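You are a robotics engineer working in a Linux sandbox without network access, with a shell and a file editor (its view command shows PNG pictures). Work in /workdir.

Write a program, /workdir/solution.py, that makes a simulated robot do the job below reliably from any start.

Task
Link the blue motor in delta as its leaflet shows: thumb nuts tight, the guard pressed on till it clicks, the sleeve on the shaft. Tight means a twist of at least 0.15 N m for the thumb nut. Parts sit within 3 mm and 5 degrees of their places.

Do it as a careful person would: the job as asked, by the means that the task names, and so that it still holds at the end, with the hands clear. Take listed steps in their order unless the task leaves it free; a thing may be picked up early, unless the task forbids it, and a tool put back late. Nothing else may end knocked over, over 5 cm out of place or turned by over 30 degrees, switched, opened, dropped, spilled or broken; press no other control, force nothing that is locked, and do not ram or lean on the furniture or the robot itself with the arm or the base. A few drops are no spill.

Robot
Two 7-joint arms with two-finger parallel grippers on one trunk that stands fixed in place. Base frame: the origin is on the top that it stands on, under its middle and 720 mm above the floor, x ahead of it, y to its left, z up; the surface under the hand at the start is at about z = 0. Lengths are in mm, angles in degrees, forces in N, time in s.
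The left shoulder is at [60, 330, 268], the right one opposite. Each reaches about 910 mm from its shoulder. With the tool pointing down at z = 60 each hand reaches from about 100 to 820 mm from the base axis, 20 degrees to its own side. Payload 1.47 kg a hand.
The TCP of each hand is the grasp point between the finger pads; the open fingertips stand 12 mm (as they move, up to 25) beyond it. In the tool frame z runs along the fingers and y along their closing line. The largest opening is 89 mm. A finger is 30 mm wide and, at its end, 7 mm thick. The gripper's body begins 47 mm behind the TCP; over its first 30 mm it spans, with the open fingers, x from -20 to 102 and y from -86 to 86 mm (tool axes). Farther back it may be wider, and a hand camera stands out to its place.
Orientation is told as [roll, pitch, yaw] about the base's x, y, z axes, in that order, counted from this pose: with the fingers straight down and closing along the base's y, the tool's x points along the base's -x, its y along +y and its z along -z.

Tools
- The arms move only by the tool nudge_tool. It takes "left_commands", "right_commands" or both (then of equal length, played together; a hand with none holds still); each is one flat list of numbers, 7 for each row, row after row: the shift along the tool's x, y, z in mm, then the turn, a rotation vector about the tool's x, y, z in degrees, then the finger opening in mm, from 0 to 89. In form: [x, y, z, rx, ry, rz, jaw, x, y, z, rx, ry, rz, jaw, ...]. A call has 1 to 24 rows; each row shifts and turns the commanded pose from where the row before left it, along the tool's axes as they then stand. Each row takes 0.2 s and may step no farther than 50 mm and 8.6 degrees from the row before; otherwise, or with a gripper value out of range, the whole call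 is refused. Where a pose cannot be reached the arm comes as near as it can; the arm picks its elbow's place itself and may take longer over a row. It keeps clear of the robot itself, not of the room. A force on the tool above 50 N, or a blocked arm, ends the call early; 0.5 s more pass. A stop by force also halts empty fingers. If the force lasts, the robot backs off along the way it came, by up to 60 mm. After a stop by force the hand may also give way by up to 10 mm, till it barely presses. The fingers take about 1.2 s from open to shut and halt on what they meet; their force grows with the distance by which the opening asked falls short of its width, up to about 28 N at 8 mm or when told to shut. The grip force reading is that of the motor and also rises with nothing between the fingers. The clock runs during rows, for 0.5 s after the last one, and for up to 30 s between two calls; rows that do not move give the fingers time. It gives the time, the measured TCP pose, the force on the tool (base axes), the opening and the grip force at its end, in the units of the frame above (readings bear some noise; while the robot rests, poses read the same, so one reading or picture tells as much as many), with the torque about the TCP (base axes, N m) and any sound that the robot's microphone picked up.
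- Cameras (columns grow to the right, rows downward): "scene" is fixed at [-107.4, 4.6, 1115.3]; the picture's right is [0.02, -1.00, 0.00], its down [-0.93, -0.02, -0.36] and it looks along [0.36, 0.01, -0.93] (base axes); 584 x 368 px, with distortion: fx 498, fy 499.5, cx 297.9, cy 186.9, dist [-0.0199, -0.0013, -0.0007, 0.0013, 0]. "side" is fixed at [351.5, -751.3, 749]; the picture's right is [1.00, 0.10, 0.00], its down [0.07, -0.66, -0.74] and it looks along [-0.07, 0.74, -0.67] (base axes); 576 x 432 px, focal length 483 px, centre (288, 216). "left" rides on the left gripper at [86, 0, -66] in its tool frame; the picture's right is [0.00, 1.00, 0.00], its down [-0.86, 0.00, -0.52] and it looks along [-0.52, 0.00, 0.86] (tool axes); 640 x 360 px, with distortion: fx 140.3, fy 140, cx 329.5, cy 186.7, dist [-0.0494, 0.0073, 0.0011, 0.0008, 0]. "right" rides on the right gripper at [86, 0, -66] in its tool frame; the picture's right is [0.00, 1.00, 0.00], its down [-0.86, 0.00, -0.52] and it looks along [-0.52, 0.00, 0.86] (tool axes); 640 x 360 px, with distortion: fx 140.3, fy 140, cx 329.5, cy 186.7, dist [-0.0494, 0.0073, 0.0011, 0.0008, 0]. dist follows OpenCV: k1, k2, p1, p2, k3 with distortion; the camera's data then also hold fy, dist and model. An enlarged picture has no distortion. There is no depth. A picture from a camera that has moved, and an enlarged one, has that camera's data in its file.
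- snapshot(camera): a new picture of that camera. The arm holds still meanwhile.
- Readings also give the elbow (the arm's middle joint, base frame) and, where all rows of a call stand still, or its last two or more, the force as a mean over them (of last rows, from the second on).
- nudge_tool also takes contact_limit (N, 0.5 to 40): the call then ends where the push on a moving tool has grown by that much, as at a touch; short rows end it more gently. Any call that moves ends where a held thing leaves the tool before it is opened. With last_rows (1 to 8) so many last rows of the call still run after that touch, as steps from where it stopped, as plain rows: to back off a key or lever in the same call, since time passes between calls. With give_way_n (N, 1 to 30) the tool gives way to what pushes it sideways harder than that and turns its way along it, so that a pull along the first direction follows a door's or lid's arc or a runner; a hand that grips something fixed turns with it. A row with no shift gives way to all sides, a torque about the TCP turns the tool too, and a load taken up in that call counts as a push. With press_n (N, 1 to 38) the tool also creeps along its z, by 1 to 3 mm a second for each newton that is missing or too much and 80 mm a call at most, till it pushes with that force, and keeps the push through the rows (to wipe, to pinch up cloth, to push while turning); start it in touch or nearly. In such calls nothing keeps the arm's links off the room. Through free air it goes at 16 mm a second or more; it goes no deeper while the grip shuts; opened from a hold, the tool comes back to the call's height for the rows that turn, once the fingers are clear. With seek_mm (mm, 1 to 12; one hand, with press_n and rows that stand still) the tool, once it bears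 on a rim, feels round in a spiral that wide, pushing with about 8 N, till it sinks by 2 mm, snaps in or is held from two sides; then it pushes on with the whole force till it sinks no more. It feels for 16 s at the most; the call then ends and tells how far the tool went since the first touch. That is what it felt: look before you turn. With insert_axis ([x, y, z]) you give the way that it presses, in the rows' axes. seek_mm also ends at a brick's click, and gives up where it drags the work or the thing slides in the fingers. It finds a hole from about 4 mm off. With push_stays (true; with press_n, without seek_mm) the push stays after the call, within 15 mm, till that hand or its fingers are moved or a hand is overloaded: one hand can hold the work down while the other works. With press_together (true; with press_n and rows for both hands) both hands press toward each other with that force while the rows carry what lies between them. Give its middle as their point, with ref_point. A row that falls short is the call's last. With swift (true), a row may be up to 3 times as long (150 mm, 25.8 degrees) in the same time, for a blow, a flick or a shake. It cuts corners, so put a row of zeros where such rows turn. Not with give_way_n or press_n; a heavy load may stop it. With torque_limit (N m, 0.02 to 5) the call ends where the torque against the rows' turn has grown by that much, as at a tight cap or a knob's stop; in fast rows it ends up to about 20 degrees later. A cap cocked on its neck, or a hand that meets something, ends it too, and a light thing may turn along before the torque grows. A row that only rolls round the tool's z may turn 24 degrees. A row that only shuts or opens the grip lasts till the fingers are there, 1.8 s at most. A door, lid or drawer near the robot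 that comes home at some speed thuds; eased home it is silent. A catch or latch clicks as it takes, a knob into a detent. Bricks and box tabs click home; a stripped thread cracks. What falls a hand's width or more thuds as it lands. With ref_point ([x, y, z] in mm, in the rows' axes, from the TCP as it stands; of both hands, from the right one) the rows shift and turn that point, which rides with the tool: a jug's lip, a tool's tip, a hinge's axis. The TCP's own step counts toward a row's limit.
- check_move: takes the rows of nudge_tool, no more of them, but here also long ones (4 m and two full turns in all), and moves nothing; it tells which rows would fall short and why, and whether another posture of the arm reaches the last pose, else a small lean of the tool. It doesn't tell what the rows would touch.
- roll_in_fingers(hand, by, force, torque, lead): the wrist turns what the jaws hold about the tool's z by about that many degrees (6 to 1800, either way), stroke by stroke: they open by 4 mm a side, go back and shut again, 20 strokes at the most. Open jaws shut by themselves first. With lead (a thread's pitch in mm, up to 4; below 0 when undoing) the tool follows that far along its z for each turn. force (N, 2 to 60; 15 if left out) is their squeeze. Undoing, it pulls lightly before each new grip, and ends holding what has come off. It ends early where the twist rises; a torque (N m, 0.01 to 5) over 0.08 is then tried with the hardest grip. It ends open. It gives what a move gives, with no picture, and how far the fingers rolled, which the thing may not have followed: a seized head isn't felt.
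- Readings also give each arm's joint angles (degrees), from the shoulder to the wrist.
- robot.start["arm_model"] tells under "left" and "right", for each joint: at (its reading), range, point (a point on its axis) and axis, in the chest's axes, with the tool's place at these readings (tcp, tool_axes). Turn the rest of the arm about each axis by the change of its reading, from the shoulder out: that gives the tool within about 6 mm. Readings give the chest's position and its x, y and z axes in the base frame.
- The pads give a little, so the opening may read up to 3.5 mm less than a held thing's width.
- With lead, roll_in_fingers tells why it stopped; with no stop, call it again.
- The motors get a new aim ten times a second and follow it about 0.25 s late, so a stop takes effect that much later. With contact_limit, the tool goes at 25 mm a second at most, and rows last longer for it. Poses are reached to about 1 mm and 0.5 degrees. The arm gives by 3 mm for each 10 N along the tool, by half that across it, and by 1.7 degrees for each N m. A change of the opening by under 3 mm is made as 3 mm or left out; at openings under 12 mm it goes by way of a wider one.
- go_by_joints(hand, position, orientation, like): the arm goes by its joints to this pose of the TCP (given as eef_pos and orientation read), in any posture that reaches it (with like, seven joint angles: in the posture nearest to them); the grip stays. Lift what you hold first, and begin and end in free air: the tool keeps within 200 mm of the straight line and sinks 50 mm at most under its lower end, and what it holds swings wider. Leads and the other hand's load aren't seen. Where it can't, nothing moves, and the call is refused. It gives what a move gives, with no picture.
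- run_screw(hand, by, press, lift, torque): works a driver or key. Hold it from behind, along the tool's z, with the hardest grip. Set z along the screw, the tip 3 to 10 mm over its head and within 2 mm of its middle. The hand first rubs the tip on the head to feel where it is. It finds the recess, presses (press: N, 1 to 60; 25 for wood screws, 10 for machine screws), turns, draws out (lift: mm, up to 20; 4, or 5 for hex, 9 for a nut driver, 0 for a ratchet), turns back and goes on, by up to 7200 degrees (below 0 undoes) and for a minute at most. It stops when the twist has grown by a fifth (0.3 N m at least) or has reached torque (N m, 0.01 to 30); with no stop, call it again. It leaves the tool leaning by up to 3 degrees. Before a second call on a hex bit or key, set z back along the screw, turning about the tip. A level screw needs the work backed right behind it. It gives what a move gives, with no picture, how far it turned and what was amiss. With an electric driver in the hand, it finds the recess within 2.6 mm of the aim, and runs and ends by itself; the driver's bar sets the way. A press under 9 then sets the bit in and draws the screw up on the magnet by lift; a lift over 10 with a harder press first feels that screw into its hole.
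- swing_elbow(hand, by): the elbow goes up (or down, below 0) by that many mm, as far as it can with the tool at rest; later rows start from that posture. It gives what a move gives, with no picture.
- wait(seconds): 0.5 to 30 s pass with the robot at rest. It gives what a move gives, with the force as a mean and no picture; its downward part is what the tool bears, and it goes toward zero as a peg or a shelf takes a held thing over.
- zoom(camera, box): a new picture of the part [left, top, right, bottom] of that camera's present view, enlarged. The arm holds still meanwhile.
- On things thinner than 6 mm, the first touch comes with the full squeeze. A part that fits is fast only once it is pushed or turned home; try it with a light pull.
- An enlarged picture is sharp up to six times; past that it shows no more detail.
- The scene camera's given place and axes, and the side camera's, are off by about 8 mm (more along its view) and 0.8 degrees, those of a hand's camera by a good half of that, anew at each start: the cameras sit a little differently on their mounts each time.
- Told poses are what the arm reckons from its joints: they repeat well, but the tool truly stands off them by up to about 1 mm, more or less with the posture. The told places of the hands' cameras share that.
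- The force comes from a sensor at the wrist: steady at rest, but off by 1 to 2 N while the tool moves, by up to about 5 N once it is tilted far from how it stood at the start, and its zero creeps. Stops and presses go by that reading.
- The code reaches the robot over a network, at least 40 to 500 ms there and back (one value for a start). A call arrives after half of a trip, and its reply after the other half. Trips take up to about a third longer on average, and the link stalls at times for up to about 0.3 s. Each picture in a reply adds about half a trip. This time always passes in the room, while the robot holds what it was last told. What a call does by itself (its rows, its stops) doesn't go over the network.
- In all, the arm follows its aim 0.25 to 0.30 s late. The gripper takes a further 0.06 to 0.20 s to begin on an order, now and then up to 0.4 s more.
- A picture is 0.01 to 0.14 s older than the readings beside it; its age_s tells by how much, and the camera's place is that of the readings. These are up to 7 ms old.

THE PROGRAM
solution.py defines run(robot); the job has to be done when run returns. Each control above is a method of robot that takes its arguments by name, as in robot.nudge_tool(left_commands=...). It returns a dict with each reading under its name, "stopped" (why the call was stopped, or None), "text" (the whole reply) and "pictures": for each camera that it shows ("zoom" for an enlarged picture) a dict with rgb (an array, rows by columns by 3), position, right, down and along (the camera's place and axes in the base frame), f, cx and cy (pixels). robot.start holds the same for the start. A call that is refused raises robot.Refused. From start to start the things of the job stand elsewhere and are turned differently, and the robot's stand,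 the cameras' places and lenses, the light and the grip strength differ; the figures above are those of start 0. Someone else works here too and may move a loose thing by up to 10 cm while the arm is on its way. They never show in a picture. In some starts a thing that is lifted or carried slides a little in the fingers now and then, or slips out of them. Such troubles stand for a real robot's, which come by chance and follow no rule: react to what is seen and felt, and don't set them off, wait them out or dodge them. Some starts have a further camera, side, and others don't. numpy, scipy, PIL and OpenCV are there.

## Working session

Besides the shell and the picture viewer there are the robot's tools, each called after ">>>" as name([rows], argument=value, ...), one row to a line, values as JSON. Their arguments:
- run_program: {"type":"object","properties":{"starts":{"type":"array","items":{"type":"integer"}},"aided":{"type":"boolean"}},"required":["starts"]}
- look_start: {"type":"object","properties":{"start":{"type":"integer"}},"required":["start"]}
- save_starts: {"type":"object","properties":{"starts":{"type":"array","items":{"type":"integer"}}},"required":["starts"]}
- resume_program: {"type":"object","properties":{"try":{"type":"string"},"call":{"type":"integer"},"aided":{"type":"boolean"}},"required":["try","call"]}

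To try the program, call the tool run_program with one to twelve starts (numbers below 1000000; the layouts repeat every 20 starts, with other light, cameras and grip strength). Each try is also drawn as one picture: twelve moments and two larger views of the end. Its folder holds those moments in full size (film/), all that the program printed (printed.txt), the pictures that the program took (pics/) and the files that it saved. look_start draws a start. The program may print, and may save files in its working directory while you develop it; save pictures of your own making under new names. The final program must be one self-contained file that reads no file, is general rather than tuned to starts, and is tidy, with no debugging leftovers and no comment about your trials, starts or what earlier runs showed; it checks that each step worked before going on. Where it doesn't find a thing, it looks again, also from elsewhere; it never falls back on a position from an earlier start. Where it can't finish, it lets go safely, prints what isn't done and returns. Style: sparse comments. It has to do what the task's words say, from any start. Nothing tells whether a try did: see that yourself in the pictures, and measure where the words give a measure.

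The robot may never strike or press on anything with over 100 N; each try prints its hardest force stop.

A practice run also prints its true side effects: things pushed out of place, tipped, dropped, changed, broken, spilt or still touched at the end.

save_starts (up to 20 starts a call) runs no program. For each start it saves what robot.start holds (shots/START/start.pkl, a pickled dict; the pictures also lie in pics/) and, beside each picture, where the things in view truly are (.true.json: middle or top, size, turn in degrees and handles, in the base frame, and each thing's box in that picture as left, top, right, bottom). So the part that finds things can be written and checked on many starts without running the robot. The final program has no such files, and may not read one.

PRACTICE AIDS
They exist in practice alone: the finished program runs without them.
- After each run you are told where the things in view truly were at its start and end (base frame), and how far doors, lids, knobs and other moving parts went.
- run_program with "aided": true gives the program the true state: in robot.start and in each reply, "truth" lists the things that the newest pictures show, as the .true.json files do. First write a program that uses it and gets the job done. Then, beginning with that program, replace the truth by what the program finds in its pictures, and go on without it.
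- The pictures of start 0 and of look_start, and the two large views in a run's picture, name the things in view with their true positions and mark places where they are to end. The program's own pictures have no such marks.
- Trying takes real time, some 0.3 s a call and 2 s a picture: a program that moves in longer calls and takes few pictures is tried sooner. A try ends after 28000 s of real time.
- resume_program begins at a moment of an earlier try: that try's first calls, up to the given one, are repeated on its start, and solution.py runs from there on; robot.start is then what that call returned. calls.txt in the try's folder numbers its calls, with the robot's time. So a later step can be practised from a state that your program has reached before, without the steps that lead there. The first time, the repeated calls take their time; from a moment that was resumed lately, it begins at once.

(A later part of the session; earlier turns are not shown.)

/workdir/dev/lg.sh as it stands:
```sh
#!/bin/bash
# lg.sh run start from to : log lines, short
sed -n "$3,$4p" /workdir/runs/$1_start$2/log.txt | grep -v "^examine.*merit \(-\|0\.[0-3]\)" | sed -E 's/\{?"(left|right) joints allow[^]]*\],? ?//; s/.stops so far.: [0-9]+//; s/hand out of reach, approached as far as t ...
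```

```bash
cd /workdir; grep -n "=====\|WARN\|REFUSED\|leant\|blocked" runs/021_start7/log.txt | cut -c1-200 | head -50; dev/lg.sh 021 7 1 30 200
```

```text
106:attempt ======== link 1 t=106.0 real=111 cpu=28
149:attempt ======== link 2 t=161.7 real=158 cpu=33
179:attempt ======== link 2 t=200.5 real=202 cpu=39
214:attempt ======== link 3 t=234.6 real=246 cpu=41
238:REFUSED go_by_joints it found no way there; nothing moved
250:attempt ======== link 3 t=284.7 real=312 cpu=54
285:attempt ======== thumb nut 1 t=319.9 real=356 cpu=56
323:attempt ======== thumb nut 2 t=365.4 real=401 cpu=64
356:attempt ======== thumb nut 3 t=401.9 real=437 cpu=69
391:attempt ======== thumb nut 4 t=459.8 real=508 cpu=76
429:attempt ======== thumb nut 5 t=507.9 real=550 cpu=83
462:attempt ======== thumb nut 6 t=545.3 real=586 cpu=88
495:attempt ======== shaft sleeve t=579.0 real=618 cpu=92
  #1 t=1.4 l n=3 [230.7 222.1 289.0] [0.1 0.1 0.0] F [-0.3 0.1 -0.1] Tz 0.0 o 88.8 q 50 -59 -10 149 -9 89 -136 ez 464  
  #2 t=2.5 r n=2 [317.6 -37.9 290.2] [-0.2 0.1 0.3] F [0.1 -0.1 0.3] Tz 0.0 o 88.8 q 41 -17 6 124 2 73 -134 ez 563  
  #3 check right : row 1 (row 1: meets the robot's body; short by 201.0 mm and 54.0 degrees; other posture)
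  #5 t=3.9 r n=1 [317.7 -38.2 290.2] [-0.1 0.1 0.3] F [0.0 0.0 0.1] Tz 0.02 o 88.8 q 41 -17 6 124 2 73 -134 ez 563  
  #6 t=6.8 r n=0 [389.4 -397.2 294.9] [-0.1 -0.7 -100.0] F [0.0 0.3 0.0] Tz 0.01 o 88.8 q -13 -28 2 132 0 76 -92 ez 552 {'like': '-15 -28 3 132 1 76 -93'} 
  #7 t=8.9 r n=0 [149.9 -598.9 290.1] [-0.1 0.3 159.6] F [0.1 0.3 0.0] Tz 0.01 o 88.8 q -73 -39 1 140 1 78 -52 ez 528 {'like': '-72 -39 0 140 0 78 -52'} 
  #9 t=10.8 r n=1 [150.4 -601.2 289.9] [0.2 -0.5 160.3] F [0.0 0.2 0.0] Tz 0.01 o 88.8 q -73 -38 1 140 0 78 -52 ez 530  
  #12 t=12.2 l n=1 [230.7 222.3 289.8] [0.0 0.0 0.0] F [0.1 -0.1 0.0] Tz 0.0 o 88.8 q 50 -59 -10 149 -9 89 -136 ez 464  
  #13 t=13.8 l n=0 [322.7 116.5 275.3] [0.2 0.0 26.7] F [-0.2 -0.2 -0.1] Tz -0.01 o 88.8 q 39 -27 0 135 0 72 -114 ez 553 {'like': '39 -27 0 135 0 72 -114'} 
  #15 t=15.0 l n=1 [321.9 115.8 275.3] [0.0 0.0 26.7] F [0.0 -0.2 -0.2] Tz 0.0 o 88.8 q 39 -27 0 135 0 72 -114 ez 553  
  #19 t=16.6 l n=1 [321.9 115.8 275.3] [0.0 0.0 26.7] F [0.1 -0.1 -0.2] Tz 0.0 o 88.8 q 39 -27 0 135 0 72 -114 ez 553  
  #20 t=18.2 l n=0 [303.7 165.7 226.4] [0.1 25.2 87.1] F [0.9 -0.5 0.0] Tz -0.07 o 88.8 q 24 -44 -6 158 23 60 -84 ez 516 {'like': '24 -44 -6 158 23 61 -84'} 
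  #22 t=19.4 l n=1 [303.5 165.7 226.3] [-0.1 25.0 86.8] F [0.4 -0.3 0.0] Tz -0.05 o 88.8 q 24 -44 -6 158 23 60 -84 ez 516  
  #26 t=21.1 l n=1 [303.5 165.8 226.3] [-0.1 25.0 86.8] F [0.3 -0.5 -0.1] Tz -0.04 o 88.8 q 24 -44 -6 158 23 60 -84 ez 516  
  #27 t=23.7 l n=0 [303.9 100.9 243.7] [0.0 -20.0 136.9] F [-0.1 -0.2 0.1] Tz -0.02 o 88.8 q 40 -10 3 123 0 87 -0 ez 566 {'like': '43 -10 0 123 0 87 -0'} 
  #29 t=24.8 l n=1 [303.8 101.2 243.6] [0.0 -20.0 136.8] F [0.2 0.1 0.0] Tz 0.01 o 88.8 q 40 -10 3 123 0 87 -0 ez 566  
  #33 t=26.6 l n=1 [303.9 101.2 243.6] [0.0 -20.0 136.8] F [0.1 0.0 0.0] Tz 0.0 o 88.8 q 40 -10 3 123 0 87 -0 ez 566  
  #34 t=28.8 l n=0 [278.6 72.9 235.3] [-19.9 0.1 -173.0] F [0.0 -0.1 0.1] Tz 0.01 o 88.8 q 52 -11 4 126 -8 83 65 ez 566 {'like': '55 -11 1 126 -9 83 65'} 
  #36 t=29.9 l n=1 [278.5 73.1 235.1] [-19.9 0.0 -173.1] F [0.0 -0.2 0.0] Tz 0.01 o 88.8 q 52 -11 4 126 -8 83 65 ez 566  
  #40 t=31.7 l n=1 [278.5 73.1 235.1] [-19.9 0.0 -173.1] F [-0.1 0.1 -0.1] Tz 0.01 o 88.8 q 52 -11 4 126 -8 83 65 ez 566  
  #41 t=33.6 l n=0 [289.8 81.9 225.4] [-0.1 0.1 -113.0] F [-0.1 -0.2 -0.3] Tz 0.0 o 88.8 q 44 -26 3 142 1 64 113 ez 555 {'like': '47 -26 0 142 0 64 114'} 
  #43 t=34.8 l n=1 [289.9 82.2 225.4] [-0.1 0.2 -113.1] F [0.1 -0.3 -0.1] Tz 0.0 o 88.8 q 44 -26 3 142 1 64 113 ez 555  
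calibrate -> True left [302.9 109.9 155.2] z[0. 0. 1.] x-0.3 mount [-3.27 -0.07 11.36] white [0.96 1.02 1.02]
look_from (0 320)
  #47 t=37.3 l n=1 [289.9 82.2 225.4] [-0.1 0.2 -113.1] F [0.3 -0.2 -0.2] Tz 0.0 o 88.8 q 44 -26 3 142 1 64 113 ez 555  
  #48 t=39.4 l n=0 [304.4 344.3 284.6] [0.1 -0.3 -90.0] F [0.1 0.0 -0.2] Tz 0.0 o 88.8 q -5 -48 1 146 1 82 86 ez 504 {'like': '-4 -48 0 146 0 82 86'} 
  #50 t=40.6 l n=1 [304.9 343.9 285.3] [-0.3 0.2 -90.0] F [0.2 -0.1 0.0] Tz 0.0 o 88.8 q -5 -47 1 146 1 82 86 ez 505  
find_leaflet -> [471.7 116.7  -0.2] z[0. 0. 1.] x0.1 True
```

```bash
cd /workdir; dev/lg.sh 021 13 599 668 210
```

```text
attempt ======== thumb nut 6 t=619.9 real=656 cpu=128
  #616 t=624.3 r n=1 [271.9 149.3 248.3] [0.3 -0.5 -149.7] F [0.8 0.0 0.0] Tz 0.0 o 29.6 q 60 10 6 101 -1 69 37 ez 547  
  #617 t=626.2 r n=0 [107.9 -67.7 180.6] [0.0 -11.9 -175.2] F [1.0 -0.3 0.3] Tz -0.01 o 29.6 q 70 -35 1 156 13 65 60 ez 538 {'like': '73 -35 -1 156 11 64 61'} 
  #619 t=627.1 r n=1 [108.4 -66.0 150.4] [0.1 -12.0 -175.1] F [0.9 -0.7 -0.2] Tz -0.03 o 29.6 q 70 -31 2 159 14 59 58 ez 545  
  #620 t=630.1 r n=2 [108.7 -67.3 89.9] [0.1 -12.0 -175.1] F [1.1 -0.1 0.1] Tz 0.0 o 29.6 q 71 -23 2 164 17 45 55 ez 559 {cl8} 
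approach -> True
examine -> #621 nut [100.  -68.7  10.7] tilt 90 x-59 merit 0.78
recheck -> True
  #623 t=634.6 r n=1 [108.7 -67.6 89.8] [-0.4 -12.1 -173.8] F [1.1 -0.1 0.0] Tz -0.01 o 29.6 q 71 -23 2 164 17 45 53 ez 559  
approach -> True
pick right nut hold 0 [102.7 -68.4  29.9] z[-0.21 -0.02 -0.98] x6.2
  #624 t=637.1 r n=5 [104.2 -69.2 43.3] [0.2 -12.0 -173.9] F [1.3 -0.4 0.0] Tz -0.01 o 29.6 q 73 -13 2 166 22 33 50 ez 565 {cl6} 
  #625 t=638.7 r n=5 [102.4 -67.6 29.4] [0.2 -12.0 -173.9] F [1.1 -0.3 0.1] Tz -0.01 o 29.6 q 74 -9 3 166 24 30 49 ez 566 {cl6} 
  #626 t=640.1 r n=1 [102.4 -67.7 29.4] [0.0 -12.1 -173.9] F [1.1 -0.1 0.5] Tz 0.0 o 19.4 q 74 -9 2 166 24 30 48 ez 566  
  #627 t=641.5 r n=4 [108.7 -68.1 88.8] [0.0 -12.1 -173.9] F [1.2 0.0 -0.1] Tz 0.0 o 19.4 q 72 -22 0 164 16 45 54 ez 559  
sight_held [12.7 -0.  16.4] z[-0.98  0.    0.21] x180.0
sight_held -> #628 True [12.8 -0.2 16. ] z[-0.97  0.    0.22] x-180.0 0.81
pick -> True
line_up -> False
put_down 
  #631 t=671.1 r n=2 [109.5 -68.3 180.1] [-0.1 -12.0 -173.9] F [1.8 0.1 1.1] Tz -0.01 o 19.4 q 69 -35 1 156 13 65 58 ez 539  
  #632 t=673.0 r n=0 [317.6 -191.6 179.5] [0.8 -6.4 -155.1] F [1.1 0.0 0.1] Tz -0.01 o 19.4 q 27 -27 2 150 0 64 3 ez 553 {'like': '27 -27 1 150 0 64 3'} 
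  #633 t=674.9 r n=0 [366.6 -449.3 180.2] [0.1 -12.8 -134.8] F [1.6 -0.2 0.1] Tz -0.05 o 19.4 q -15 -19 0 144 -12 62 -53 ez 562 {'like': '-15 -19 1 144 -12 62 -53'} 
  #635 t=676.1 r n=2 [366.2 -447.6 88.7] [0.1 -13.2 -135.3] F [1.3 -0.3 -0.1] Tz -0.04 o 19.4 q -16 -8 0 151 -16 45 -48 ez 566  
  #636 t=678.7 r n=6 [362.4 -453.5 38.9] [0.2 -12.7 -134.9] F [0.6 -0.4 0.3] Tz -0.02 o 19.4 q -17 0 -1 153 -20 35 -45 ez 561 {cl6} 
  #637 t=680.7 r n=6 [362.4 -453.3 31.0] [0.2 -12.8 -134.8] F [0.9 -0.1 0.9] Tz -0.02 o 19.4 q -17 2 -1 153 -21 33 -44 ez 559 {cl4} {'stopped': ' 6 (right hand): force by as much as was asked; the commanded pos
  #638 t=681.9 r n=1 [362.4 -453.3 30.9] [0.2 -12.8 -134.8] F [0.9 0.0 0.4] Tz -0.01 o 29.6 q -17 2 -1 153 -21 33 -44 ez 559  {'heard': 'thud thud thud'}
  #639 t=683.2 r n=3 [367.0 -447.9 89.0] [0.2 -13.1 -135.2] F [1.2 -0.3 0.4] Tz -0.04 o 29.6 q -15 -8 0 150 -16 45 -48 ez 566  
put_down -> [ 368.1 -446.8   10.7] z[-0.7  -0.71 -0.  ] x86.3
  #642 t=684.3 r n=1 [366.9 -448.0 88.7] [0.1 -13.2 -135.2] F [1.1 -0.4 0.3] Tz -0.04 o 29.6 q -15 -8 0 150 -16 45 -48 ez 565  
  #643 t=686.4 r n=0 [149.4 -600.0 290.1] [0.2 0.0 160.0] F [0.9 -0.5 0.3] Tz 0.0 o 29.6 q -73 -39 1 140 0 78 -52 ez 529 {'like': '-72 -39 0 140 0 78 -52'} 
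  #645 t=687.2 r n=1 [150.8 -599.7 290.0] [-0.2 0.3 160.1] F [1.0 -0.4 0.1] Tz 0.0 o 29.6 q -72 -39 1 140 1 78 -52 ez 529  
  #648 t=688.2 l n=1 [149.8 599.6 289.8] [-0.3 -0.2 -160.1] F [-0.7 0.0 -0.2] Tz -0.02 o 44.8 q -72 -39 1 140 0 78 -52 ez 529  
  #649 t=691.0 l n=0 [328.4 383.8 270.4] [-0.2 -0.1 165.6] F [-0.7 0.0 -0.3] Tz -0.01 o 44.8 q -12 -41 0 145 0 76 -26 ez 523 {'like': '-12 -41 1 145 0 76 -26'} 
  #650 t=693.0 l n=0 [231.8 133.3 250.5] [-0.2 -0.2 131.1] F [-0.6 0.5 0.2] Tz -0.01 o 44.8 q 48 -44 1 150 0 74 -0 ez 516 {'like': '48 -44 1 149 0 74 -0'} 
  #652 t=693.9 l n=1 [232.7 132.7 251.6] [0.1 0.3 131.2] F [-0.5 0.0 0.0] Tz -0.02 o 44.8 q 48 -44 0 150 0 74 -0 ez 515  
sight_motor -> #653 True [252.7 109.8 154.6] z[ 0. -0.  1.] x-0.3 0.88
tighten_left_nut -> #654 False 0.22
attempt -> False
attempt ======== thumb nut 6 t=693.9 real=748 cpu=164
  #657 t=698.2 l n=1 [232.6 132.8 251.5] [0.0 0.3 131.2] F [-0.4 0.0 0.0] Tz -0.01 o 44.8 q 48 -44 0 150 0 74 -0 ez 515  
  #658 t=701.0 l n=0 [328.4 383.1 270.9] [-0.1 0.1 165.8] F [-0.7 0.0 0.0] Tz -0.01 o 44.8 q -11 -41 0 145 0 76 -25 ez 523 {'like': '-12 -41 0 145 0 76 -26'} 
  #659 t=703.0 l n=0 [149.8 599.8 290.1] [0.1 -0.1 -160.1] F [-0.2 -0.2 -0.1] Tz -0.02 o 44.8 q -73 -39 1 140 0 79 -52 ez 530 {'like': '-72 -39 0 140 0 78 -52'} 
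  #661 t=703.9 l n=1 [149.7 599.8 290.5] [0.1 0.0 -160.1] F [-0.4 -0.1 -0.1] Tz -0.01 o 44.8 q -73 -39 1 140 0 79 -52 ez 529  
  #664 t=704.9 r n=1 [150.7 -599.8 290.0] [-0.2 0.3 160.1] F [0.7 -0.4 0.1] Tz 0.0 o 29.6 q -72 -39 1 140 1 78 -52 ez 529  
  #665 t=707.6 r n=0 [330.1 -484.1 82.5] [0.1 52.1 -134.7] F [0.5 -0.2 -0.4] Tz 0.08 o 29.6 q -58 0 -2 154 59 63 -152 ez 561 {'like': '-60 0 -0 154 59 63 -151'} 
  #667 t=708.5 r n=1 [330.8 -485.2 82.7] [0.3 52.1 -134.6] F [0.5 -0.4 -0.1] Tz 0.09 o 29.6 q -58 0 -2 154 59 62 -152 ez 561  
approach -> True
look_again WARN nut [ 360.  -455.    10.7]
look_from [ 110.06 -564.31]
  #671 t=711.2 r n=1 [330.7 -485.1 82.6] [0.3 52.1 -134.6] F [0.4 -0.4 -0.2] Tz 0.08 o 88.5 q -58 0 -2 154 59 62 -152 ez 561  
  #672 t=716.5 r n=0 [360.0 -368.6 285.4] [0.0 -0.3 90.1] F [0.6 -0.3 0.1] Tz 0.0 o 88.5 q -9 -35 1 139 1 76 82 ez 538 {'like': '-8 -35 0 139 0 76 82'} 
  #674 t=717.4 r n=1 [360.0 -368.6 285.4] [-0.2 0.2 90.1] F [0.9 -0.3 -0.1] Tz 0.0 o 88.5 q -9 -35 1 139 1 76 82 ez 538  
examine -> #677 nut [ 438.3 -461.5    9.5] tilt 90 x100 merit 0.41
examine -> #680 nut [ 438.4 -461.5    9.5] tilt 90 x92 merit 0.41
look_from -> guard[322 346 37] sleeve[195 -161 21]
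recheck -> WARN gone
attempt -> False
attempt ======== thumb nut 6 t=717.4 real=779 cpu=171
look_from (0 320)
  #683 t=722.7 r n=1 [360.0 -368.6 285.4] [-0.2 0.2 90.1] F [0.9 0.1 0.1] Tz 0.0 o 88.5 q -9 -35 1 139 1 76 82 ez 538  
  #684 t=726.1 r n=0 [149.8 -599.9 290.5] [0.1 -0.1 159.9] F [0.8 0.0 0.4] Tz 0.01 o 88.5 q -73 -39 1 140 0 78 -52 ez 529 {'like': '-72 -39 0 140 0 78 -52'} 
  #686 t=727.0 r n=1 [149.8 -599.9 290.4] [0.1 -0.1 159.9] F [0.9 0.1 0.3] Tz 0.0 o 88.5 q -73 -39 1 140 0 78 -52 ez 529  
  #689 t=728.8 l n=1 [150.5 600.2 290.3] [0.1 0.0 -160.1] F [-0.5 0.2 -0.1] Tz -0.01 o 88.9 q -73 -39 1 140 1 78 -52 ez 530  
  #690 t=732.3 l n=0 [385.0 343.0 285.4] [0.0 0.1 -89.8] F [-0.6 -0.1 0.0] Tz -0.01 o 88.9 q -4 -30 1 135 0 75 87 ez 548 {'like': '-3 -30 0 136 0 75 87'} 
  #692 t=733.2 l n=1 [383.1 344.0 284.1] [-0.1 0.0 -90.4] F [-1.1 -0.1 -0.4] Tz -0.01 o 88.9 q -4 -30 1 136 0 75 87 ez 547  
```

```bash
cd /workdir; dev/lg.sh 021 7 495 580 210; dev/lg.sh 021 7 228 244 250
```

```text
attempt ======== shaft sleeve t=579.0 real=618 cpu=92
  #479 t=581.2 l n=1 [282.9 149.8 247.0] [0.0 -0.2 119.8] F [0.2 0.0 -0.6] Tz -0.02 o 44.4 q 37 -38 1 147 1 71 -22 ez 532  
  #480 t=583.3 l n=0 [335.0 410.8 268.6] [0.3 -0.3 159.9] F [0.3 -0.1 -0.4] Tz 0.0 o 44.4 q -18 -38 2 143 1 75 -38 ez 532 {'like': '-17 -38 1 143 1 75 -37'} 
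  #481 t=585.4 l n=0 [149.2 600.1 290.0] [0.3 -0.1 -160.1] F [0.2 -0.2 -0.2] Tz -0.01 o 44.4 q -73 -39 1 140 1 79 -52 ez 530 {'like': '-72 -39 0 140 0 78 -52'} 
  #483 t=586.6 l n=1 [151.5 599.7 290.5] [-0.5 0.1 -159.7] F [0.2 -0.1 -0.4] Tz -0.01 o 44.4 q -73 -39 1 140 1 78 -52 ez 528  
  #486 t=588.3 r n=1 [150.6 -600.5 289.8] [0.1 0.3 160.4] F [0.8 -0.1 0.0] Tz 0.01 o 31.8 q -72 -39 1 140 1 78 -52 ez 529  
  #487 t=591.0 r n=0 [330.3 -403.6 191.8] [-0.2 0.1 125.2] F [0.7 0.0 -0.1] Tz 0.02 o 31.8 q -16 -37 0 156 0 61 39 ez 533 {'like': '-16 -37 0 156 0 61 39'} 
  #488 t=593.8 r n=0 [244.9 -168.6 100.6] [-0.2 0.0 89.8] F [1.0 -0.3 0.0] Tz 0.02 o 31.8 q 41 -35 -0 171 -0 44 132 ez 537 {'like': '41 -35 0 171 0 45 131'} 
  #490 t=594.9 r n=1 [245.4 -168.7 102.1] [0.2 0.2 89.8] F [0.9 -0.1 0.0] Tz 0.02 o 31.8 q 41 -35 -0 170 -0 45 131 ez 538  
approach -> True
examine -> #491 sleeve [ 245.6 -161.4   20. ] tilt 87 x43 merit 0.85
recheck -> True
  #493 t=597.1 r n=1 [245.2 -168.7 100.0] [-0.2 -0.1 89.3] F [0.6 -0.1 0.1] Tz 0.02 o 31.8 q 41 -35 -0 171 -0 44 132 ez 538  
approach -> True
pick right sleeve hold 0 [ 245.6 -168.1   40.3] z[-0.  0. -1.] x-90.8
  #494 t=599.8 r n=5 [245.1 -167.9 54.1] [-0.1 -0.1 89.3] F [0.6 0.1 0.1] Tz 0.01 o 31.8 q 41 -24 0 174 0 30 132 ez 557 {cl6} 
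  #495 t=601.5 r n=5 [244.7 -168.2 40.4] [-0.1 -0.1 89.3] F [0.6 -0.1 0.0] Tz 0.02 o 31.8 q 41 -20 1 174 1 26 132 ez 561 {cl6} 
  #496 t=603.1 r n=1 [245.1 -168.1 40.7] [-0.2 -0.2 89.3] F [2.6 0.0 1.0] Tz 0.03 o 21.8 q 41 -20 1 174 0 26 132 ez 561  
  #497 t=604.7 r n=4 [244.9 -168.1 99.7] [0.1 0.1 89.3] F [0.9 0.0 -0.2] Tz 0.01 o 21.8 q 42 -35 -0 171 -0 44 132 ez 539  
sight_held [-23.1  -0.   21.2] z[ 1.    0.   -0.05] x-180.0
sight_held -> #498 True [-22.8  -0.2  18.7] z[1.   0.   0.04] x-0.3 0.72
pick -> True
  #501 t=606.8 r n=2 [245.2 -168.5 179.5] [0.1 0.1 89.2] F [0.6 0.1 0.0] Tz 0.01 o 21.8 q 40 -45 1 162 0 63 132 ez 512  
  #502 t=609.2 r n=0 [302.0 -52.7 180.4] [-0.1 2.1 89.8] F [0.6 -0.1 0.0] Tz 0.02 o 21.8 q 48 -15 2 140 -1 56 140 ez 565 {'like': '51 -15 -1 140 -2 56 141'} 
  #504 t=611.4 r n=2 [301.9 -50.1 126.4] [0.1 2.3 90.3] F [0.8 -0.2 0.0] Tz 0.0 o 21.8 q 48 -9 2 144 -2 46 140 ez 566  
  #505 t=613.4 r n=1 [302.0 -51.8 95.6] [-0.2 2.0 89.8] F [0.8 -0.1 -0.1] Tz 0.01 o 21.8 q 47 -5 3 147 -2 40 141 ez 565 {cl8} 
sight_held [-22.8  -0.2  18.7] z[1.   0.   0.04] x-0.3
sight_held -> #506 True [-22.6  -0.4  18.1] z[1.   0.01 0.06] x-0.1 0.81
sight_shaft -> #507 [302.8 109.8 154.4] z[ 0. -0.  1.] x-0.2 0.44
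  #509 t=615.2 r n=1 [302.0 -51.6 95.4] [-0.1 3.5 90.3] F [0.7 -0.2 -0.1] Tz 0.01 o 21.8 q 47 -4 3 146 -3 41 142 ez 564  
line_up -> [302.1 -13.1  94.8] z[ 0.   -0.06 -1.  ] x-89.8
  #510 t=617.4 r n=17 [301.7 -40.8 94.6] [-0.1 3.5 90.4] F [0.7 -1.0 -0.2] Tz 0.01 o 21.8 q 47 -3 4 144 -3 41 143 ez 563 {cl5} {'stopped': ' 7 (right hand): force by as much as was asked; the commanded pose now
  #511 t=626.2 r n=5 [302.2 -27.1 97.4] [0.3 5.0 90.2] F [0.4 -0.6 -1.2] Tz 0.05 o 21.8 q 48 -0 5 140 -4 44 145 ez 561 {'press_n': 8 'seek_mm': 4} {'stopped': ' 5 (right hand): it sank and bears again or is hel
insert -> True off [  0.11 -13.99   2.63] load [-0.3 -0.4 -1.1]
  #512 t=628.0 r n=1 [302.2 -27.1 97.3] [0.3 5.0 90.2] F [0.6 0.1 -0.2] Tz 0.0 o 28.1 q 48 -0 5 140 -4 44 145 ez 561  
  #513 t=629.4 r n=3 [302.2 -27.2 147.5] [0.2 4.9 90.2] F [0.7 0.0 -0.1] Tz 0.01 o 28.1 q 47 -6 5 137 -3 53 144 ez 565  
  #516 t=631.7 l n=1 [151.4 599.7 290.5] [-0.5 0.1 -159.7] F [0.1 0.0 -0.7] Tz -0.01 o 0.0 q -73 -39 1 141 0 78 -52 ez 528  
  #517 t=634.0 l n=0 [310.6 463.2 187.9] [8.6 -2.5 -127.4] F [0.3 0.0 -0.5] Tz -0.02 o 0.0 q -31 -36 -4 156 8 60 15 ez 535 {'like': '-31 -36 -3 156 8 60 15'} 
  #518 t=636.2 l n=0 [303.9 270.1 95.3] [0.2 -14.9 -90.5] F [0.3 -0.2 -0.5] Tz -0.04 o 0.0 q 9 -33 -6 172 17 42 80 ez 541 {'like': '10 -33 -8 172 16 42 81'} 
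  #520 t=637.4 l n=1 [303.0 271.2 94.6] [-0.1 -15.3 -89.9] F [0.4 -0.2 -0.6] Tz -0.04 o 0.0 q 9 -33 -6 172 18 42 80 ez 542  
  #521 t=640.2 l n=17 [303.2 245.1 94.5] [-0.2 -15.1 -89.9] F [0.7 1.0 -0.1] Tz -0.02 o 0.0 q 13 -32 -3 172 21 40 84 ez 544 {cl3.5} {'stopped': ' 11 (left hand): force by as much as was asked; the commanded pos
lay_on -> touch at 0.4
  #524 t=642.2 r n=1 [302.3 -27.2 147.1] [0.3 5.0 90.2] F [0.6 0.0 -0.1] Tz 0.02 o 0.0 q 47 -6 5 137 -3 53 144 ez 565  
  #525 t=643.8 r n=0 [302.3 -80.1 130.1] [0.0 -15.2 90.0] F [0.6 0.2 0.5] Tz 0.05 o 0.0 q 45 -21 -4 159 18 34 117 ez 560 {'like': '45 -21 -4 159 18 34 118'} 
  #527 t=645.0 r n=1 [302.0 -79.5 94.8] [0.0 -14.6 89.6] F [0.7 0.1 -0.1] Tz 0.05 o 0.0 q 47 -15 -4 160 22 26 114 ez 565  
  #528 t=647.0 r n=21 [302.0 -67.9 95.4] [-0.1 -14.6 89.6] F [0.3 -0.1 0.5] Tz 0.05 o 0.0 q 47 -13 -3 159 23 26 115 ez 565 {cl3.5} {'stopped': ' 6 (right hand): force by as much as was asked; the commanded pose
lay_on -> touch at -23.8
  #529 t=650.8 r n=15 [301.4 -61.9 94.2] [0.7 -13.5 88.7] F [-0.8 -36.9 11.4] Tz 0.12 o 0.0 q 47 -12 -2 157 22 27 118 ez 566 {'press_n': 38} 
  #530 t=654.5 r n=15 [301.4 -60.4 95.1] [0.8 -13.5 88.7] F [-1.7 -37.6 13.5] Tz 0.14 o 0.0 q 47 -12 -2 157 21 27 118 ez 566 {'press_n': 38} 
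  #531 t=658.3 r n=15 [301.4 -58.8 95.9] [0.8 -13.6 88.8] F [-2.9 -37.3 15.8] Tz 0.15 o 0.0 q 47 -12 -1 157 22 27 118 ez 566 {'press_n': 38} 
  #532 t=659.4 r n=2 [301.7 -70.4 101.0] [0.1 -14.8 89.6] F [0.5 0.2 0.4] Tz 0.06 o 0.0 q 46 -15 -2 159 22 27 115 ez 565  
  #533 t=660.6 l n=2 [302.7 265.0 94.4] [-0.1 -15.1 -90.0] F [0.7 -0.5 -0.6] Tz -0.06 o 0.0 q 10 -33 -5 172 19 42 81 ez 542  
  #534 t=661.8 r n=2 [301.4 -40.7 146.1] [0.1 -14.7 89.6] F [0.8 0.2 0.4] Tz 0.06 o 54.0 q 45 -18 2 153 19 35 123 ez 563  
  #538 t=663.7 l n=2 [303.3 265.4 180.5] [0.0 -15.0 -90.0] F [0.8 0.0 -0.4] Tz -0.06 o 0.0 q 6 -46 -3 163 14 62 87 ez 511  
  #539 t=666.1 l n=0 [296.8 458.2 234.1] [7.6 -2.7 -126.1] F [0.3 0.0 -0.7] Tz -0.02 o 0.0 q -32 -42 -2 152 7 70 18 ez 521 {'like': '-33 -42 -2 152 7 70 18'} 
  #540 t=668.4 l n=0 [149.6 600.3 290.3] [-0.1 -0.1 -160.0] F [0.5 0.1 -0.7] Tz -0.02 o 0.0 q -73 -39 1 140 0 78 -52 ez 529 {'like': '-72 -39 0 140 0 78 -52'} 
  #542 t=669.6 l n=1 [151.0 599.3 290.5] [-0.1 -0.1 -160.1] F [0.4 -0.1 -0.6] Tz -0.01 o 0.0 q -72 -39 1 140 0 78 -52 ez 529  
  #545 t=671.1 r n=1 [301.5 -41.0 145.9] [0.1 -14.8 89.6] F [0.9 0.1 0.5] Tz 0.07 o 59.6 q 45 -18 2 153 19 35 122 ez 563  
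  #546 t=673.7 r n=0 [400.3 -379.6 218.8] [-8.9 -1.1 127.2] F [0.7 0.4 0.2] Tz 0.02 o 59.6 q -14 -28 1 146 10 57 35 ez 551 {'like': '-14 -28 1 147 9 57 35'} 
  #547 t=676.6 r n=0 [149.9 -599.7 290.4] [0.0 0.3 159.9] F [0.8 0.2 0.1] Tz 0.03 o 59.6 q -73 -39 1 140 1 78 -52 ez 529 {'like': '-72 -39 0 140 0 78 -52'} 
  #549 t=677.7 r n=1 [150.3 -599.9 290.3] [-0.2 -0.2 159.9] F [0.9 0.1 0.2] Tz 0.02 o 59.6 q -73 -38 1 140 1 79 -52 ez 530  
END real=719 cpu=94
  #236 t=253.5 l n=4 [161.8 218.4 89.1] [4.9 6.0 -0.2] F [0.1 -0.2 -0.3] Tz -0.01 o 16.3 q 98 -93 -64 176 -58 99 -86 ez 277  
sight_held [-18.3   0.   20.6] z[ 0.99 -0.    0.1 ] x-90.0
sight_held -> #237 True [-18.5   0.1  20.3] z[ 1.   -0.03  0.07] x-91.7 0.83
pick -> True
line_up -> False
put_down 
  #238 check left : row 2 (row 2: joint 7 at its end (1 is at the shoulder); short by 209.0 mm and 84.0 degrees; other posture)
  #240 t=265.4 l n=3 [161.0 218.4 229.9] [5.3 5.6 -0.2] F [1.1 -0.3 -0.4] Tz 0.01 o 15.9 q 112 -86 -36 156 -30 110 -80 ez 329  
  #241 t=267.3 l n=0 [365.8 208.3 299.2] [-30.5 -0.2 81.7] F [0.4 0.1 -0.4] Tz 0.01 o 15.9 q 61 -60 -24 155 -44 62 -40 ez 454 {'like': '61 -60 -24 155 -44 62 -40'} 
  #242 t=269.3 l n=0 [503.3 327.9 310.1] [-46.3 24.2 122.0] F [0.2 0.1 -0.3] Tz 0.03 o 15.9 q 11 -34 -13 154 -58 15 -0 ez 540 {'like': '10 -34 -13 154 -58 15 0'} 
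REFUSED go_by_joints it found no way there; nothing moved
travel NO left [498.8 468.5  84.1] z[ 0.81  0.02 -0.59] x-1.2
  #245 t=270.9 l n=1 [503.3 327.8 310.0] [-46.3 24.2 122.0] F [0.2 0.2 -0.3] Tz 0.01 o 15.9 q 11 -34 -13 154 -58 15 -0 ez 540  
  #246 t=273.3 l n=0 [468.3 470.6 153.7] [-8.0 9.0 134.3] F [0.5 -0.2 -0.2] Tz 0.01 o 15.9 q -17 -8 -3 142 8 35 -72 ez 565 {'like': '-17 -8 -3 142 8 35 -72'} 
  #247 t=275.7 l n=0 [508.2 494.8 84.3] [-2.5 54.2 133.9] F [0.3 -0.2 -0.4] Tz -0.02 o 15.9 q -44 18 5 131 74 55 -144 ez 531 {'like': '-45 18 6 131 74 55 -143'} 
  #249 t=276.9 l n=1 [508.3 494.5 83.9] [-2.4 54.1 133.8] F [0.5 -0.1 -0.4] Tz -0.04 o 15.9 q -44 18 5 131 74 55 -144 ez 531  
  #250 t=279.7 l n=6 [527.7 474.9 40.5] [-2.3 53.6 133.4] F [0.4 -0.3 -0.2] Tz -0.02 o 15.9 q -42 25 7 128 79 50 -148 ez 510 {cl6} 
```

```bash
cd /workdir/dev; python3 show2.py 021s13:668 021s13:675 021s13:677 021s13:628 raw; ls ../runs/021_start13/film | head -20; ls ../shots/13/pics
```

```text
00_0s.png
01_47s.png
02_81s.png
03_135s.png
04_192s.png
05_299s.png
06_415s.png
07_608s.png
08_717s.png
09_883s.png
10_1031s.png
11_1234s.png
000_left.json
000_left.png
000_left.true.json
000_right.json
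000_right.png
000_right.true.json
000_scene.json
000_scene.png
000_scene.true.json
000_side.json
000_side.png
000_side.true.json
```

View /workdir/pics/show.png

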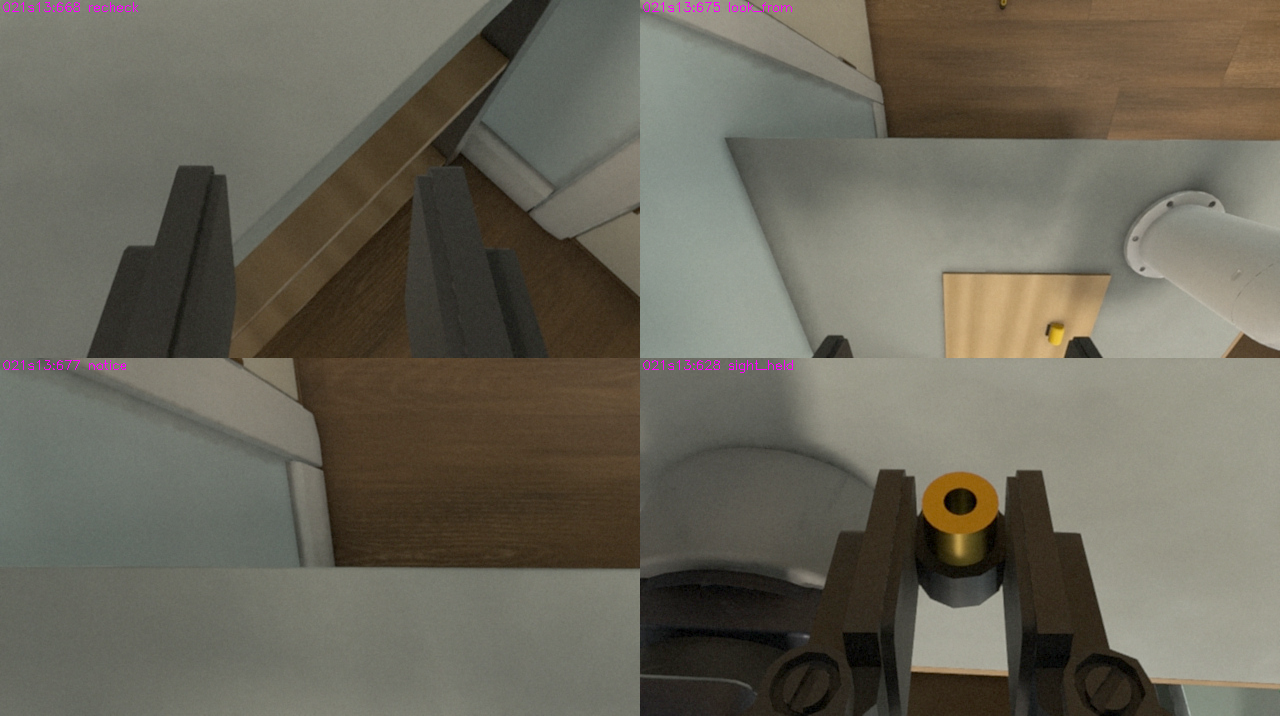

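View /workdir/runs/021_start13/film.png

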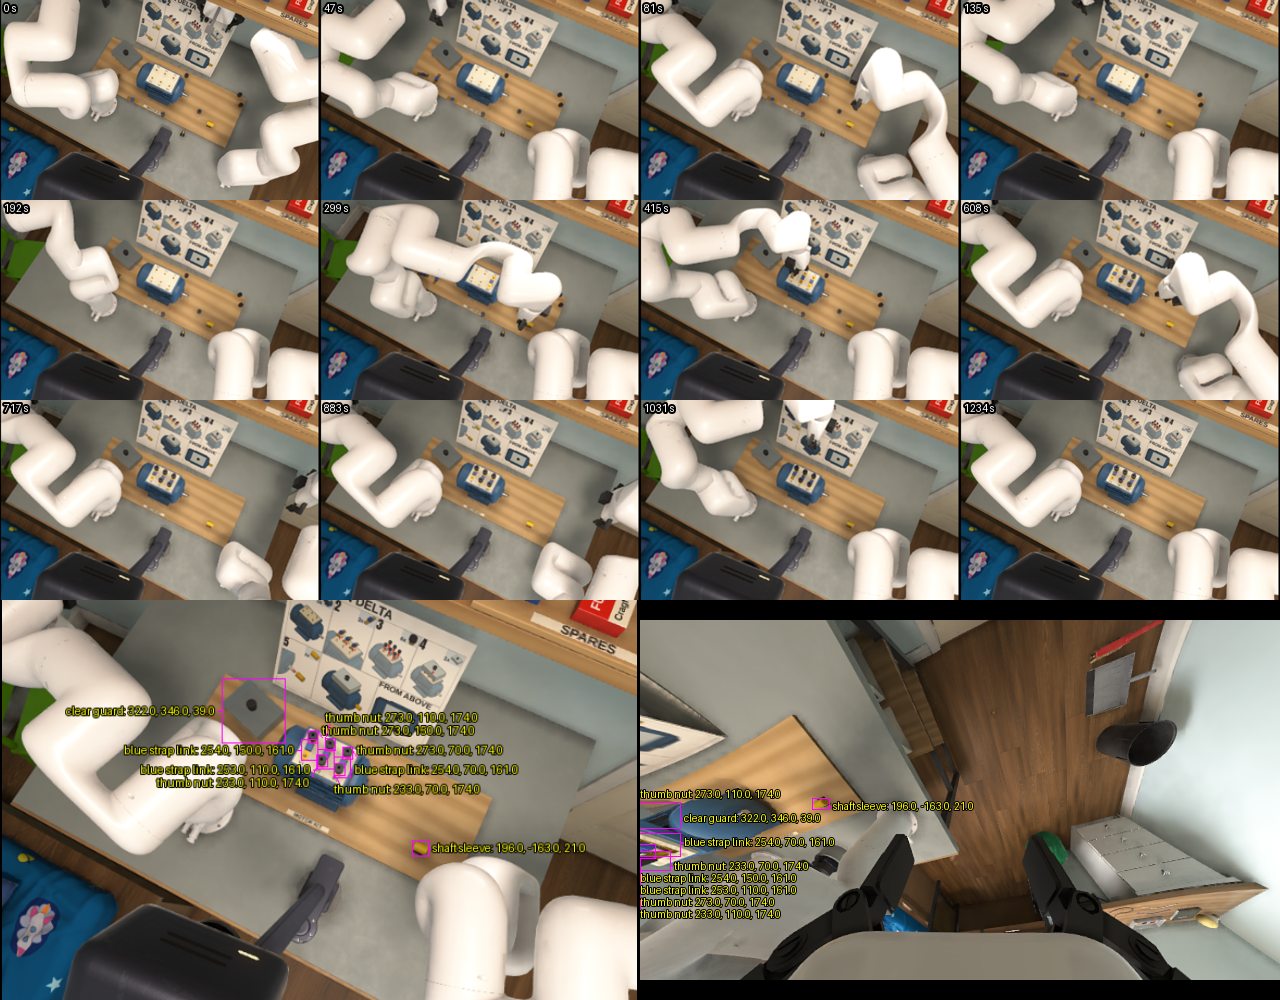

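```bash
cd /workdir; n=$(grep -n "===== shaft" runs/020_start7/log.txt | head -1 | cut -d: -f1); dev/lg.sh 020 7 $((n+14)) $((n+48)) 230; grep -h "lay_on ->\|push_home ->" runs/020*/log.txt runs/019*/log.txt | paste - - - | cut -c1-150; grep -h "'press_n': 38" runs/020_start*/log.txt | grep -v "179\.\|heard" | cut -c1-130
```

```text
  #746 t=1263.0 r n=1 [245.6 -170.5 42.5] [-0.1 -5.8 88.8] F [-0.4 0.2 0.9] Tz 0.06 o 21.8 q -120 25 149 177 -20 23 140 ez 552  }
  #747 t=1264.6 r n=4 [245.5 -173.4 102.0] [-0.1 -6.2 89.2] F [1.2 0.3 -0.3] Tz 0.03 o 21.8 q -123 43 154 174 -19 44 140 ez 513  }
sight_held [-23.1   0.   24.6] z[ 0.99 -0.   -0.12] x-180.0
sight_held -> #748 True [-23.4  -0.3  22.4] z[ 1.    0.01 -0.06] x-179.8 0.77
pick -> True
  #749 t=1266.4 r n=0 [245.7 -173.1 101.6] [0.0 -6.2 89.2] F [0.9 0.2 -0.3] Tz 0.03 o 21.8 q -127 42 158 174 -14 43 137 ez 518 {'hand': 'right' 'by': 300.0} {'right SHORT': 'row 1'}
  #751 t=1269.2 r n=8 [300.2 -55.3 129.5] [-0.2 -3.2 89.2] F [0.9 -0.1 -0.2] Tz 0.01 o 21.8 q -105 15 152 149 -7 42 144 ez 563  }
  #752 t=1271.2 r n=1 [299.5 -55.5 96.7] [0.3 -3.5 89.7] F [1.0 0.3 -0.2] Tz 0.01 o 21.8 q -102 10 150 151 -4 35 141 ez 564 {cl8} }
sight_held [-23.4  -0.3  22.4] z[ 1.    0.01 -0.06] x-179.8
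sight_held -> #753 True [-23.4  -0.4  21.9] z[ 1.    0.01 -0.04] x-179.6 0.8
sight_shaft -> #754 [302.3 109.2 155.4] z[0. 0. 1.] x-0.8 0.49
  #756 t=1273.3 r n=1 [300.2 -54.4 96.8] [-0.1 -2.4 89.7] F [1.1 0.2 -0.4] Tz 0.02 o 21.8 q -102 9 150 150 -5 36 142 ez 565  }
line_up -> [300.2 -16.5  97.3] z[ 0.    0.04 -1.  ] x-90.5
  #757 t=1275.5 r n=16 [299.1 -43.7 96.9] [-0.1 -2.4 89.8] F [0.9 -0.2 -0.5] Tz 0.03 o 21.8 q -101 8 150 149 -4 36 143 ez 564 {cl5} {'stopped': ' 7 (right hand): force by as much as was asked; the commanded pose now l' }
  #758 t=1281.5 r n=5 [301.4 -29.1 99.6] [0.3 -1.7 89.7] F [0.3 -1.1 -0.8] Tz 0.02 o 21.8 q -98 5 149 146 -2 38 143 ez 564 {'press_n': 8 'seek_mm': 4} {'stopped': ' 5 (right hand): it sank and bears again or is held from two sides
insert -> True off [  1.2  -12.61   2.32] load [-0.8 -1.3 -0.4]
  #759 t=1282.6 r n=1 [301.5 -29.1 99.7] [0.3 -1.7 89.6] F [1.0 0.0 -0.3] Tz 0.0 o 28.1 q -98 5 149 146 -2 38 143 ez 564  }
  #760 t=1284.0 r n=3 [300.9 -29.6 150.0] [0.3 -1.7 89.7] F [1.2 0.2 -0.4] Tz 0.01 o 28.1 q -98 13 149 142 -7 47 147 ez 564  }
  #761 t=1285.1 l n=0 [151.6 599.6 290.1] [-0.1 0.0 -160.0] F [0.0 -0.4 -0.5] Tz -0.01 o 45.1 q -175 68 136 136 -41 101 -4 ez 414 {'hand': 'left' 'by': 300.0} {'left SHORT': 'row 1'}
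  #763 t=1289.7 l n=14 [304.1 270.9 96.0] [0.2 -15.2 -90.9] F [0.3 -0.4 -0.3] Tz -0.04 o 0.0 q -141 42 135 171 -20 43 106 ez 510  }
  #764 t=1292.5 l n=17 [303.5 244.1 96.2] [0.1 -15.0 -90.8] F [0.3 0.3 -0.4] Tz -0.02 o 0.0 q -138 40 138 172 -16 40 110 ez 518 {cl3.5} {'stopped': ' 11 (left hand): force by as much as was asked; the commanded pose now l' }
lay_on -> touch at 0.9
  #766 t=1294.5 r n=5 [299.0 -81.3 95.6] [0.0 -15.0 89.3] F [0.9 0.1 0.1] Tz 0.05 o 0.0 q -98 21 135 162 -8 24 136 ez 555  }
  #767 t=1297.3 r n=21 [300.1 -57.2 95.8] [-0.1 -15.0 89.3] F [1.2 0.1 0.0] Tz 0.05 o 0.0 q -92 17 134 159 -4 23 136 ez 559 {cl3.5} {'stopped': ' 10 (right hand): force by as much as was asked; the commanded pose now ' }
lay_on -> touch at -12.5
  #768 t=1301.1 r n=15 [300.7 -41.9 95.1] [0.6 -13.5 88.5] F [-2.1 -37.5 16.5] Tz 0.1 o 0.0 q -88 14 132 156 -1 24 137 ez 561 {'press_n': 38} }
  #769 t=1302.3 r n=2 [299.6 -54.6 101.0] [-0.1 -14.8 89.0] F [1.1 0.0 0.0] Tz 0.06 o 0.0 q -92 18 134 158 -5 24 138 ez 558  }
  #770 t=1303.4 l n=2 [302.8 264.5 96.0] [0.1 -15.1 -90.7] F [0.2 -0.5 -0.4] Tz -0.03 o 0.0 q -141 42 136 172 -19 42 107 ez 512  }
  #771 t=1304.6 r n=2 [299.6 -24.5 146.7] [0.0 -14.7 89.1] F [1.0 0.4 -0.2] Tz 0.06 o 53.3 q -92 20 139 152 -7 33 144 ez 556  }
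push_home -> True [302.2 108.4 155.4] z[0. 0. 1.] x-0.8
finish_part -> True
attempt -> True
  #773 t=1306.4 l n=0 [303.4 264.8 95.8] [0.1 -15.0 -90.8] F [0.0 -0.3 -0.5] Tz -0.03 o 0.0 q -160 34 162 172 8 40 88 ez 538 {'hand': 'left' 'by': 300.0} {'left SHORT': 'row 1'}
  #775 t=1310.6 l n=16 [149.9 599.7 290.0] [0.2 -0.2 -160.0] F [0.1 -0.4 -0.2] Tz -0.01 o 0.0 q -152 89 138 133 -52 122 13 ez 313  }
  #776 t=1312.0 l n=0 [150.1 599.6 289.6] [0.2 -0.1 -160.0] F [0.0 -0.5 -0.4] Tz -0.01 o 0.0 q -175 68 136 136 -41 101 -5 ez 413 {'hand': 'left' 'by': 300.0} {'left SHORT': 'row 1'}
lay_on -> touch at 1.3	lay_on -> touch at -1.7	push_home -> True [352.8   8.7 155.3] z[-0. -0.  1.] x-0.0
lay_on -> touch at 0.9	lay_on -> touch at -16.2	push_home -> True [280.2 122.8 154.6] z[-0.  0.  1.] x9.1
lay_on -> touch at -0.0	lay_on -> touch at -1.5	push_home -> True [ 354.2 -191.2  155.3] z[-0. -0.  1.] x-0.2
lay_on -> touch at 0.5	lay_on -> touch at -2.1	push_home -> True [252.7 -90.5 153.9] z[0. 0. 1.] x-0.4
lay_on -> touch at 1.2	lay_on -> touch at -2.3	push_home -> True [303.1 -41.4 154.9] z[-0. -0.  1.] x-0.2
lay_on -> touch at 1.4	lay_on -> touch at -19.3	push_home -> True [252.2   8.5 154.1] z[-0. -0.  1.] x-0.5
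lay_on -> touch at 1.2	lay_on -> touch at -2.1	push_home -> True [252.4 -40.7 154.7] z[-0.  0.  1.] x-0.9
lay_on -> touch at 0.9	lay_on -> touch at -12.5	push_home -> True [302.2 108.4 155.4] z[0. 0. 1.] x-0.8
  #684 t=1177.3 r n=15 [352.7, -139.1, 95.8] [0.4, -13.6, 88.5] F [-0.1, -38.7, 6.9] Tz 0.05 o 0.0 q 5 -14 25 156 33 34 94 ez 564 
  #1576 t=2255.2 r n=15 [304.5, -25.9, 94.1] [0.9, -13.6, 98.0] F [4.8, -36.3, 11.7] Tz 0.09 o 0.0 q 59 -6 -11 151 21 28 112 ez 56
  #725 t=1442.9 r n=15 [356.7, -337.7, 96.6] [-0.2, -13.4, 88.9] F [-3.9, -37.1, -1.4] Tz 0.03 o 0.0 q -142 29 128 161 -14 41 92 e
  #844 t=1274.6 r n=15 [251.9, -240.1, 95.1] [0.0, -13.3, 89.4] F [-1.3, -37.7, 7.4] Tz 0.04 o 0.0 q 12 -51 4 180 21 49 91 ez 494 
  #642 t=1073.6 r n=15 [301.4, -189.1, 96.4] [0.2, -13.3, 88.8] F [-0.7, -39.0, 8.7] Tz 0.04 o 0.0 q -29 -47 57 165 62 60 69 ez 48
  #1292 t=2227.1 r n=15 [249.8, -141.7, 95.4] [0.8, -13.5, 89.1] F [-0.9, -38.6, 12.0] Tz 0.04 o 0.0 q -123 37 156 174 -6 32 131 e
  #799 t=1431.1 r n=15 [249.3, -190.7, 95.3] [0.4, -13.7, 88.7] F [-0.6, -37.9, 8.9] Tz -0.01 o 0.0 q 24 -44 6 178 25 42 102 ez 51
  #768 t=1301.1 r n=15 [300.7, -41.9, 95.1] [0.6, -13.5, 88.5] F [-2.1, -37.5, 16.5] Tz 0.1 o 0.0 q -88 14 132 156 -1 24 137 ez 56
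```

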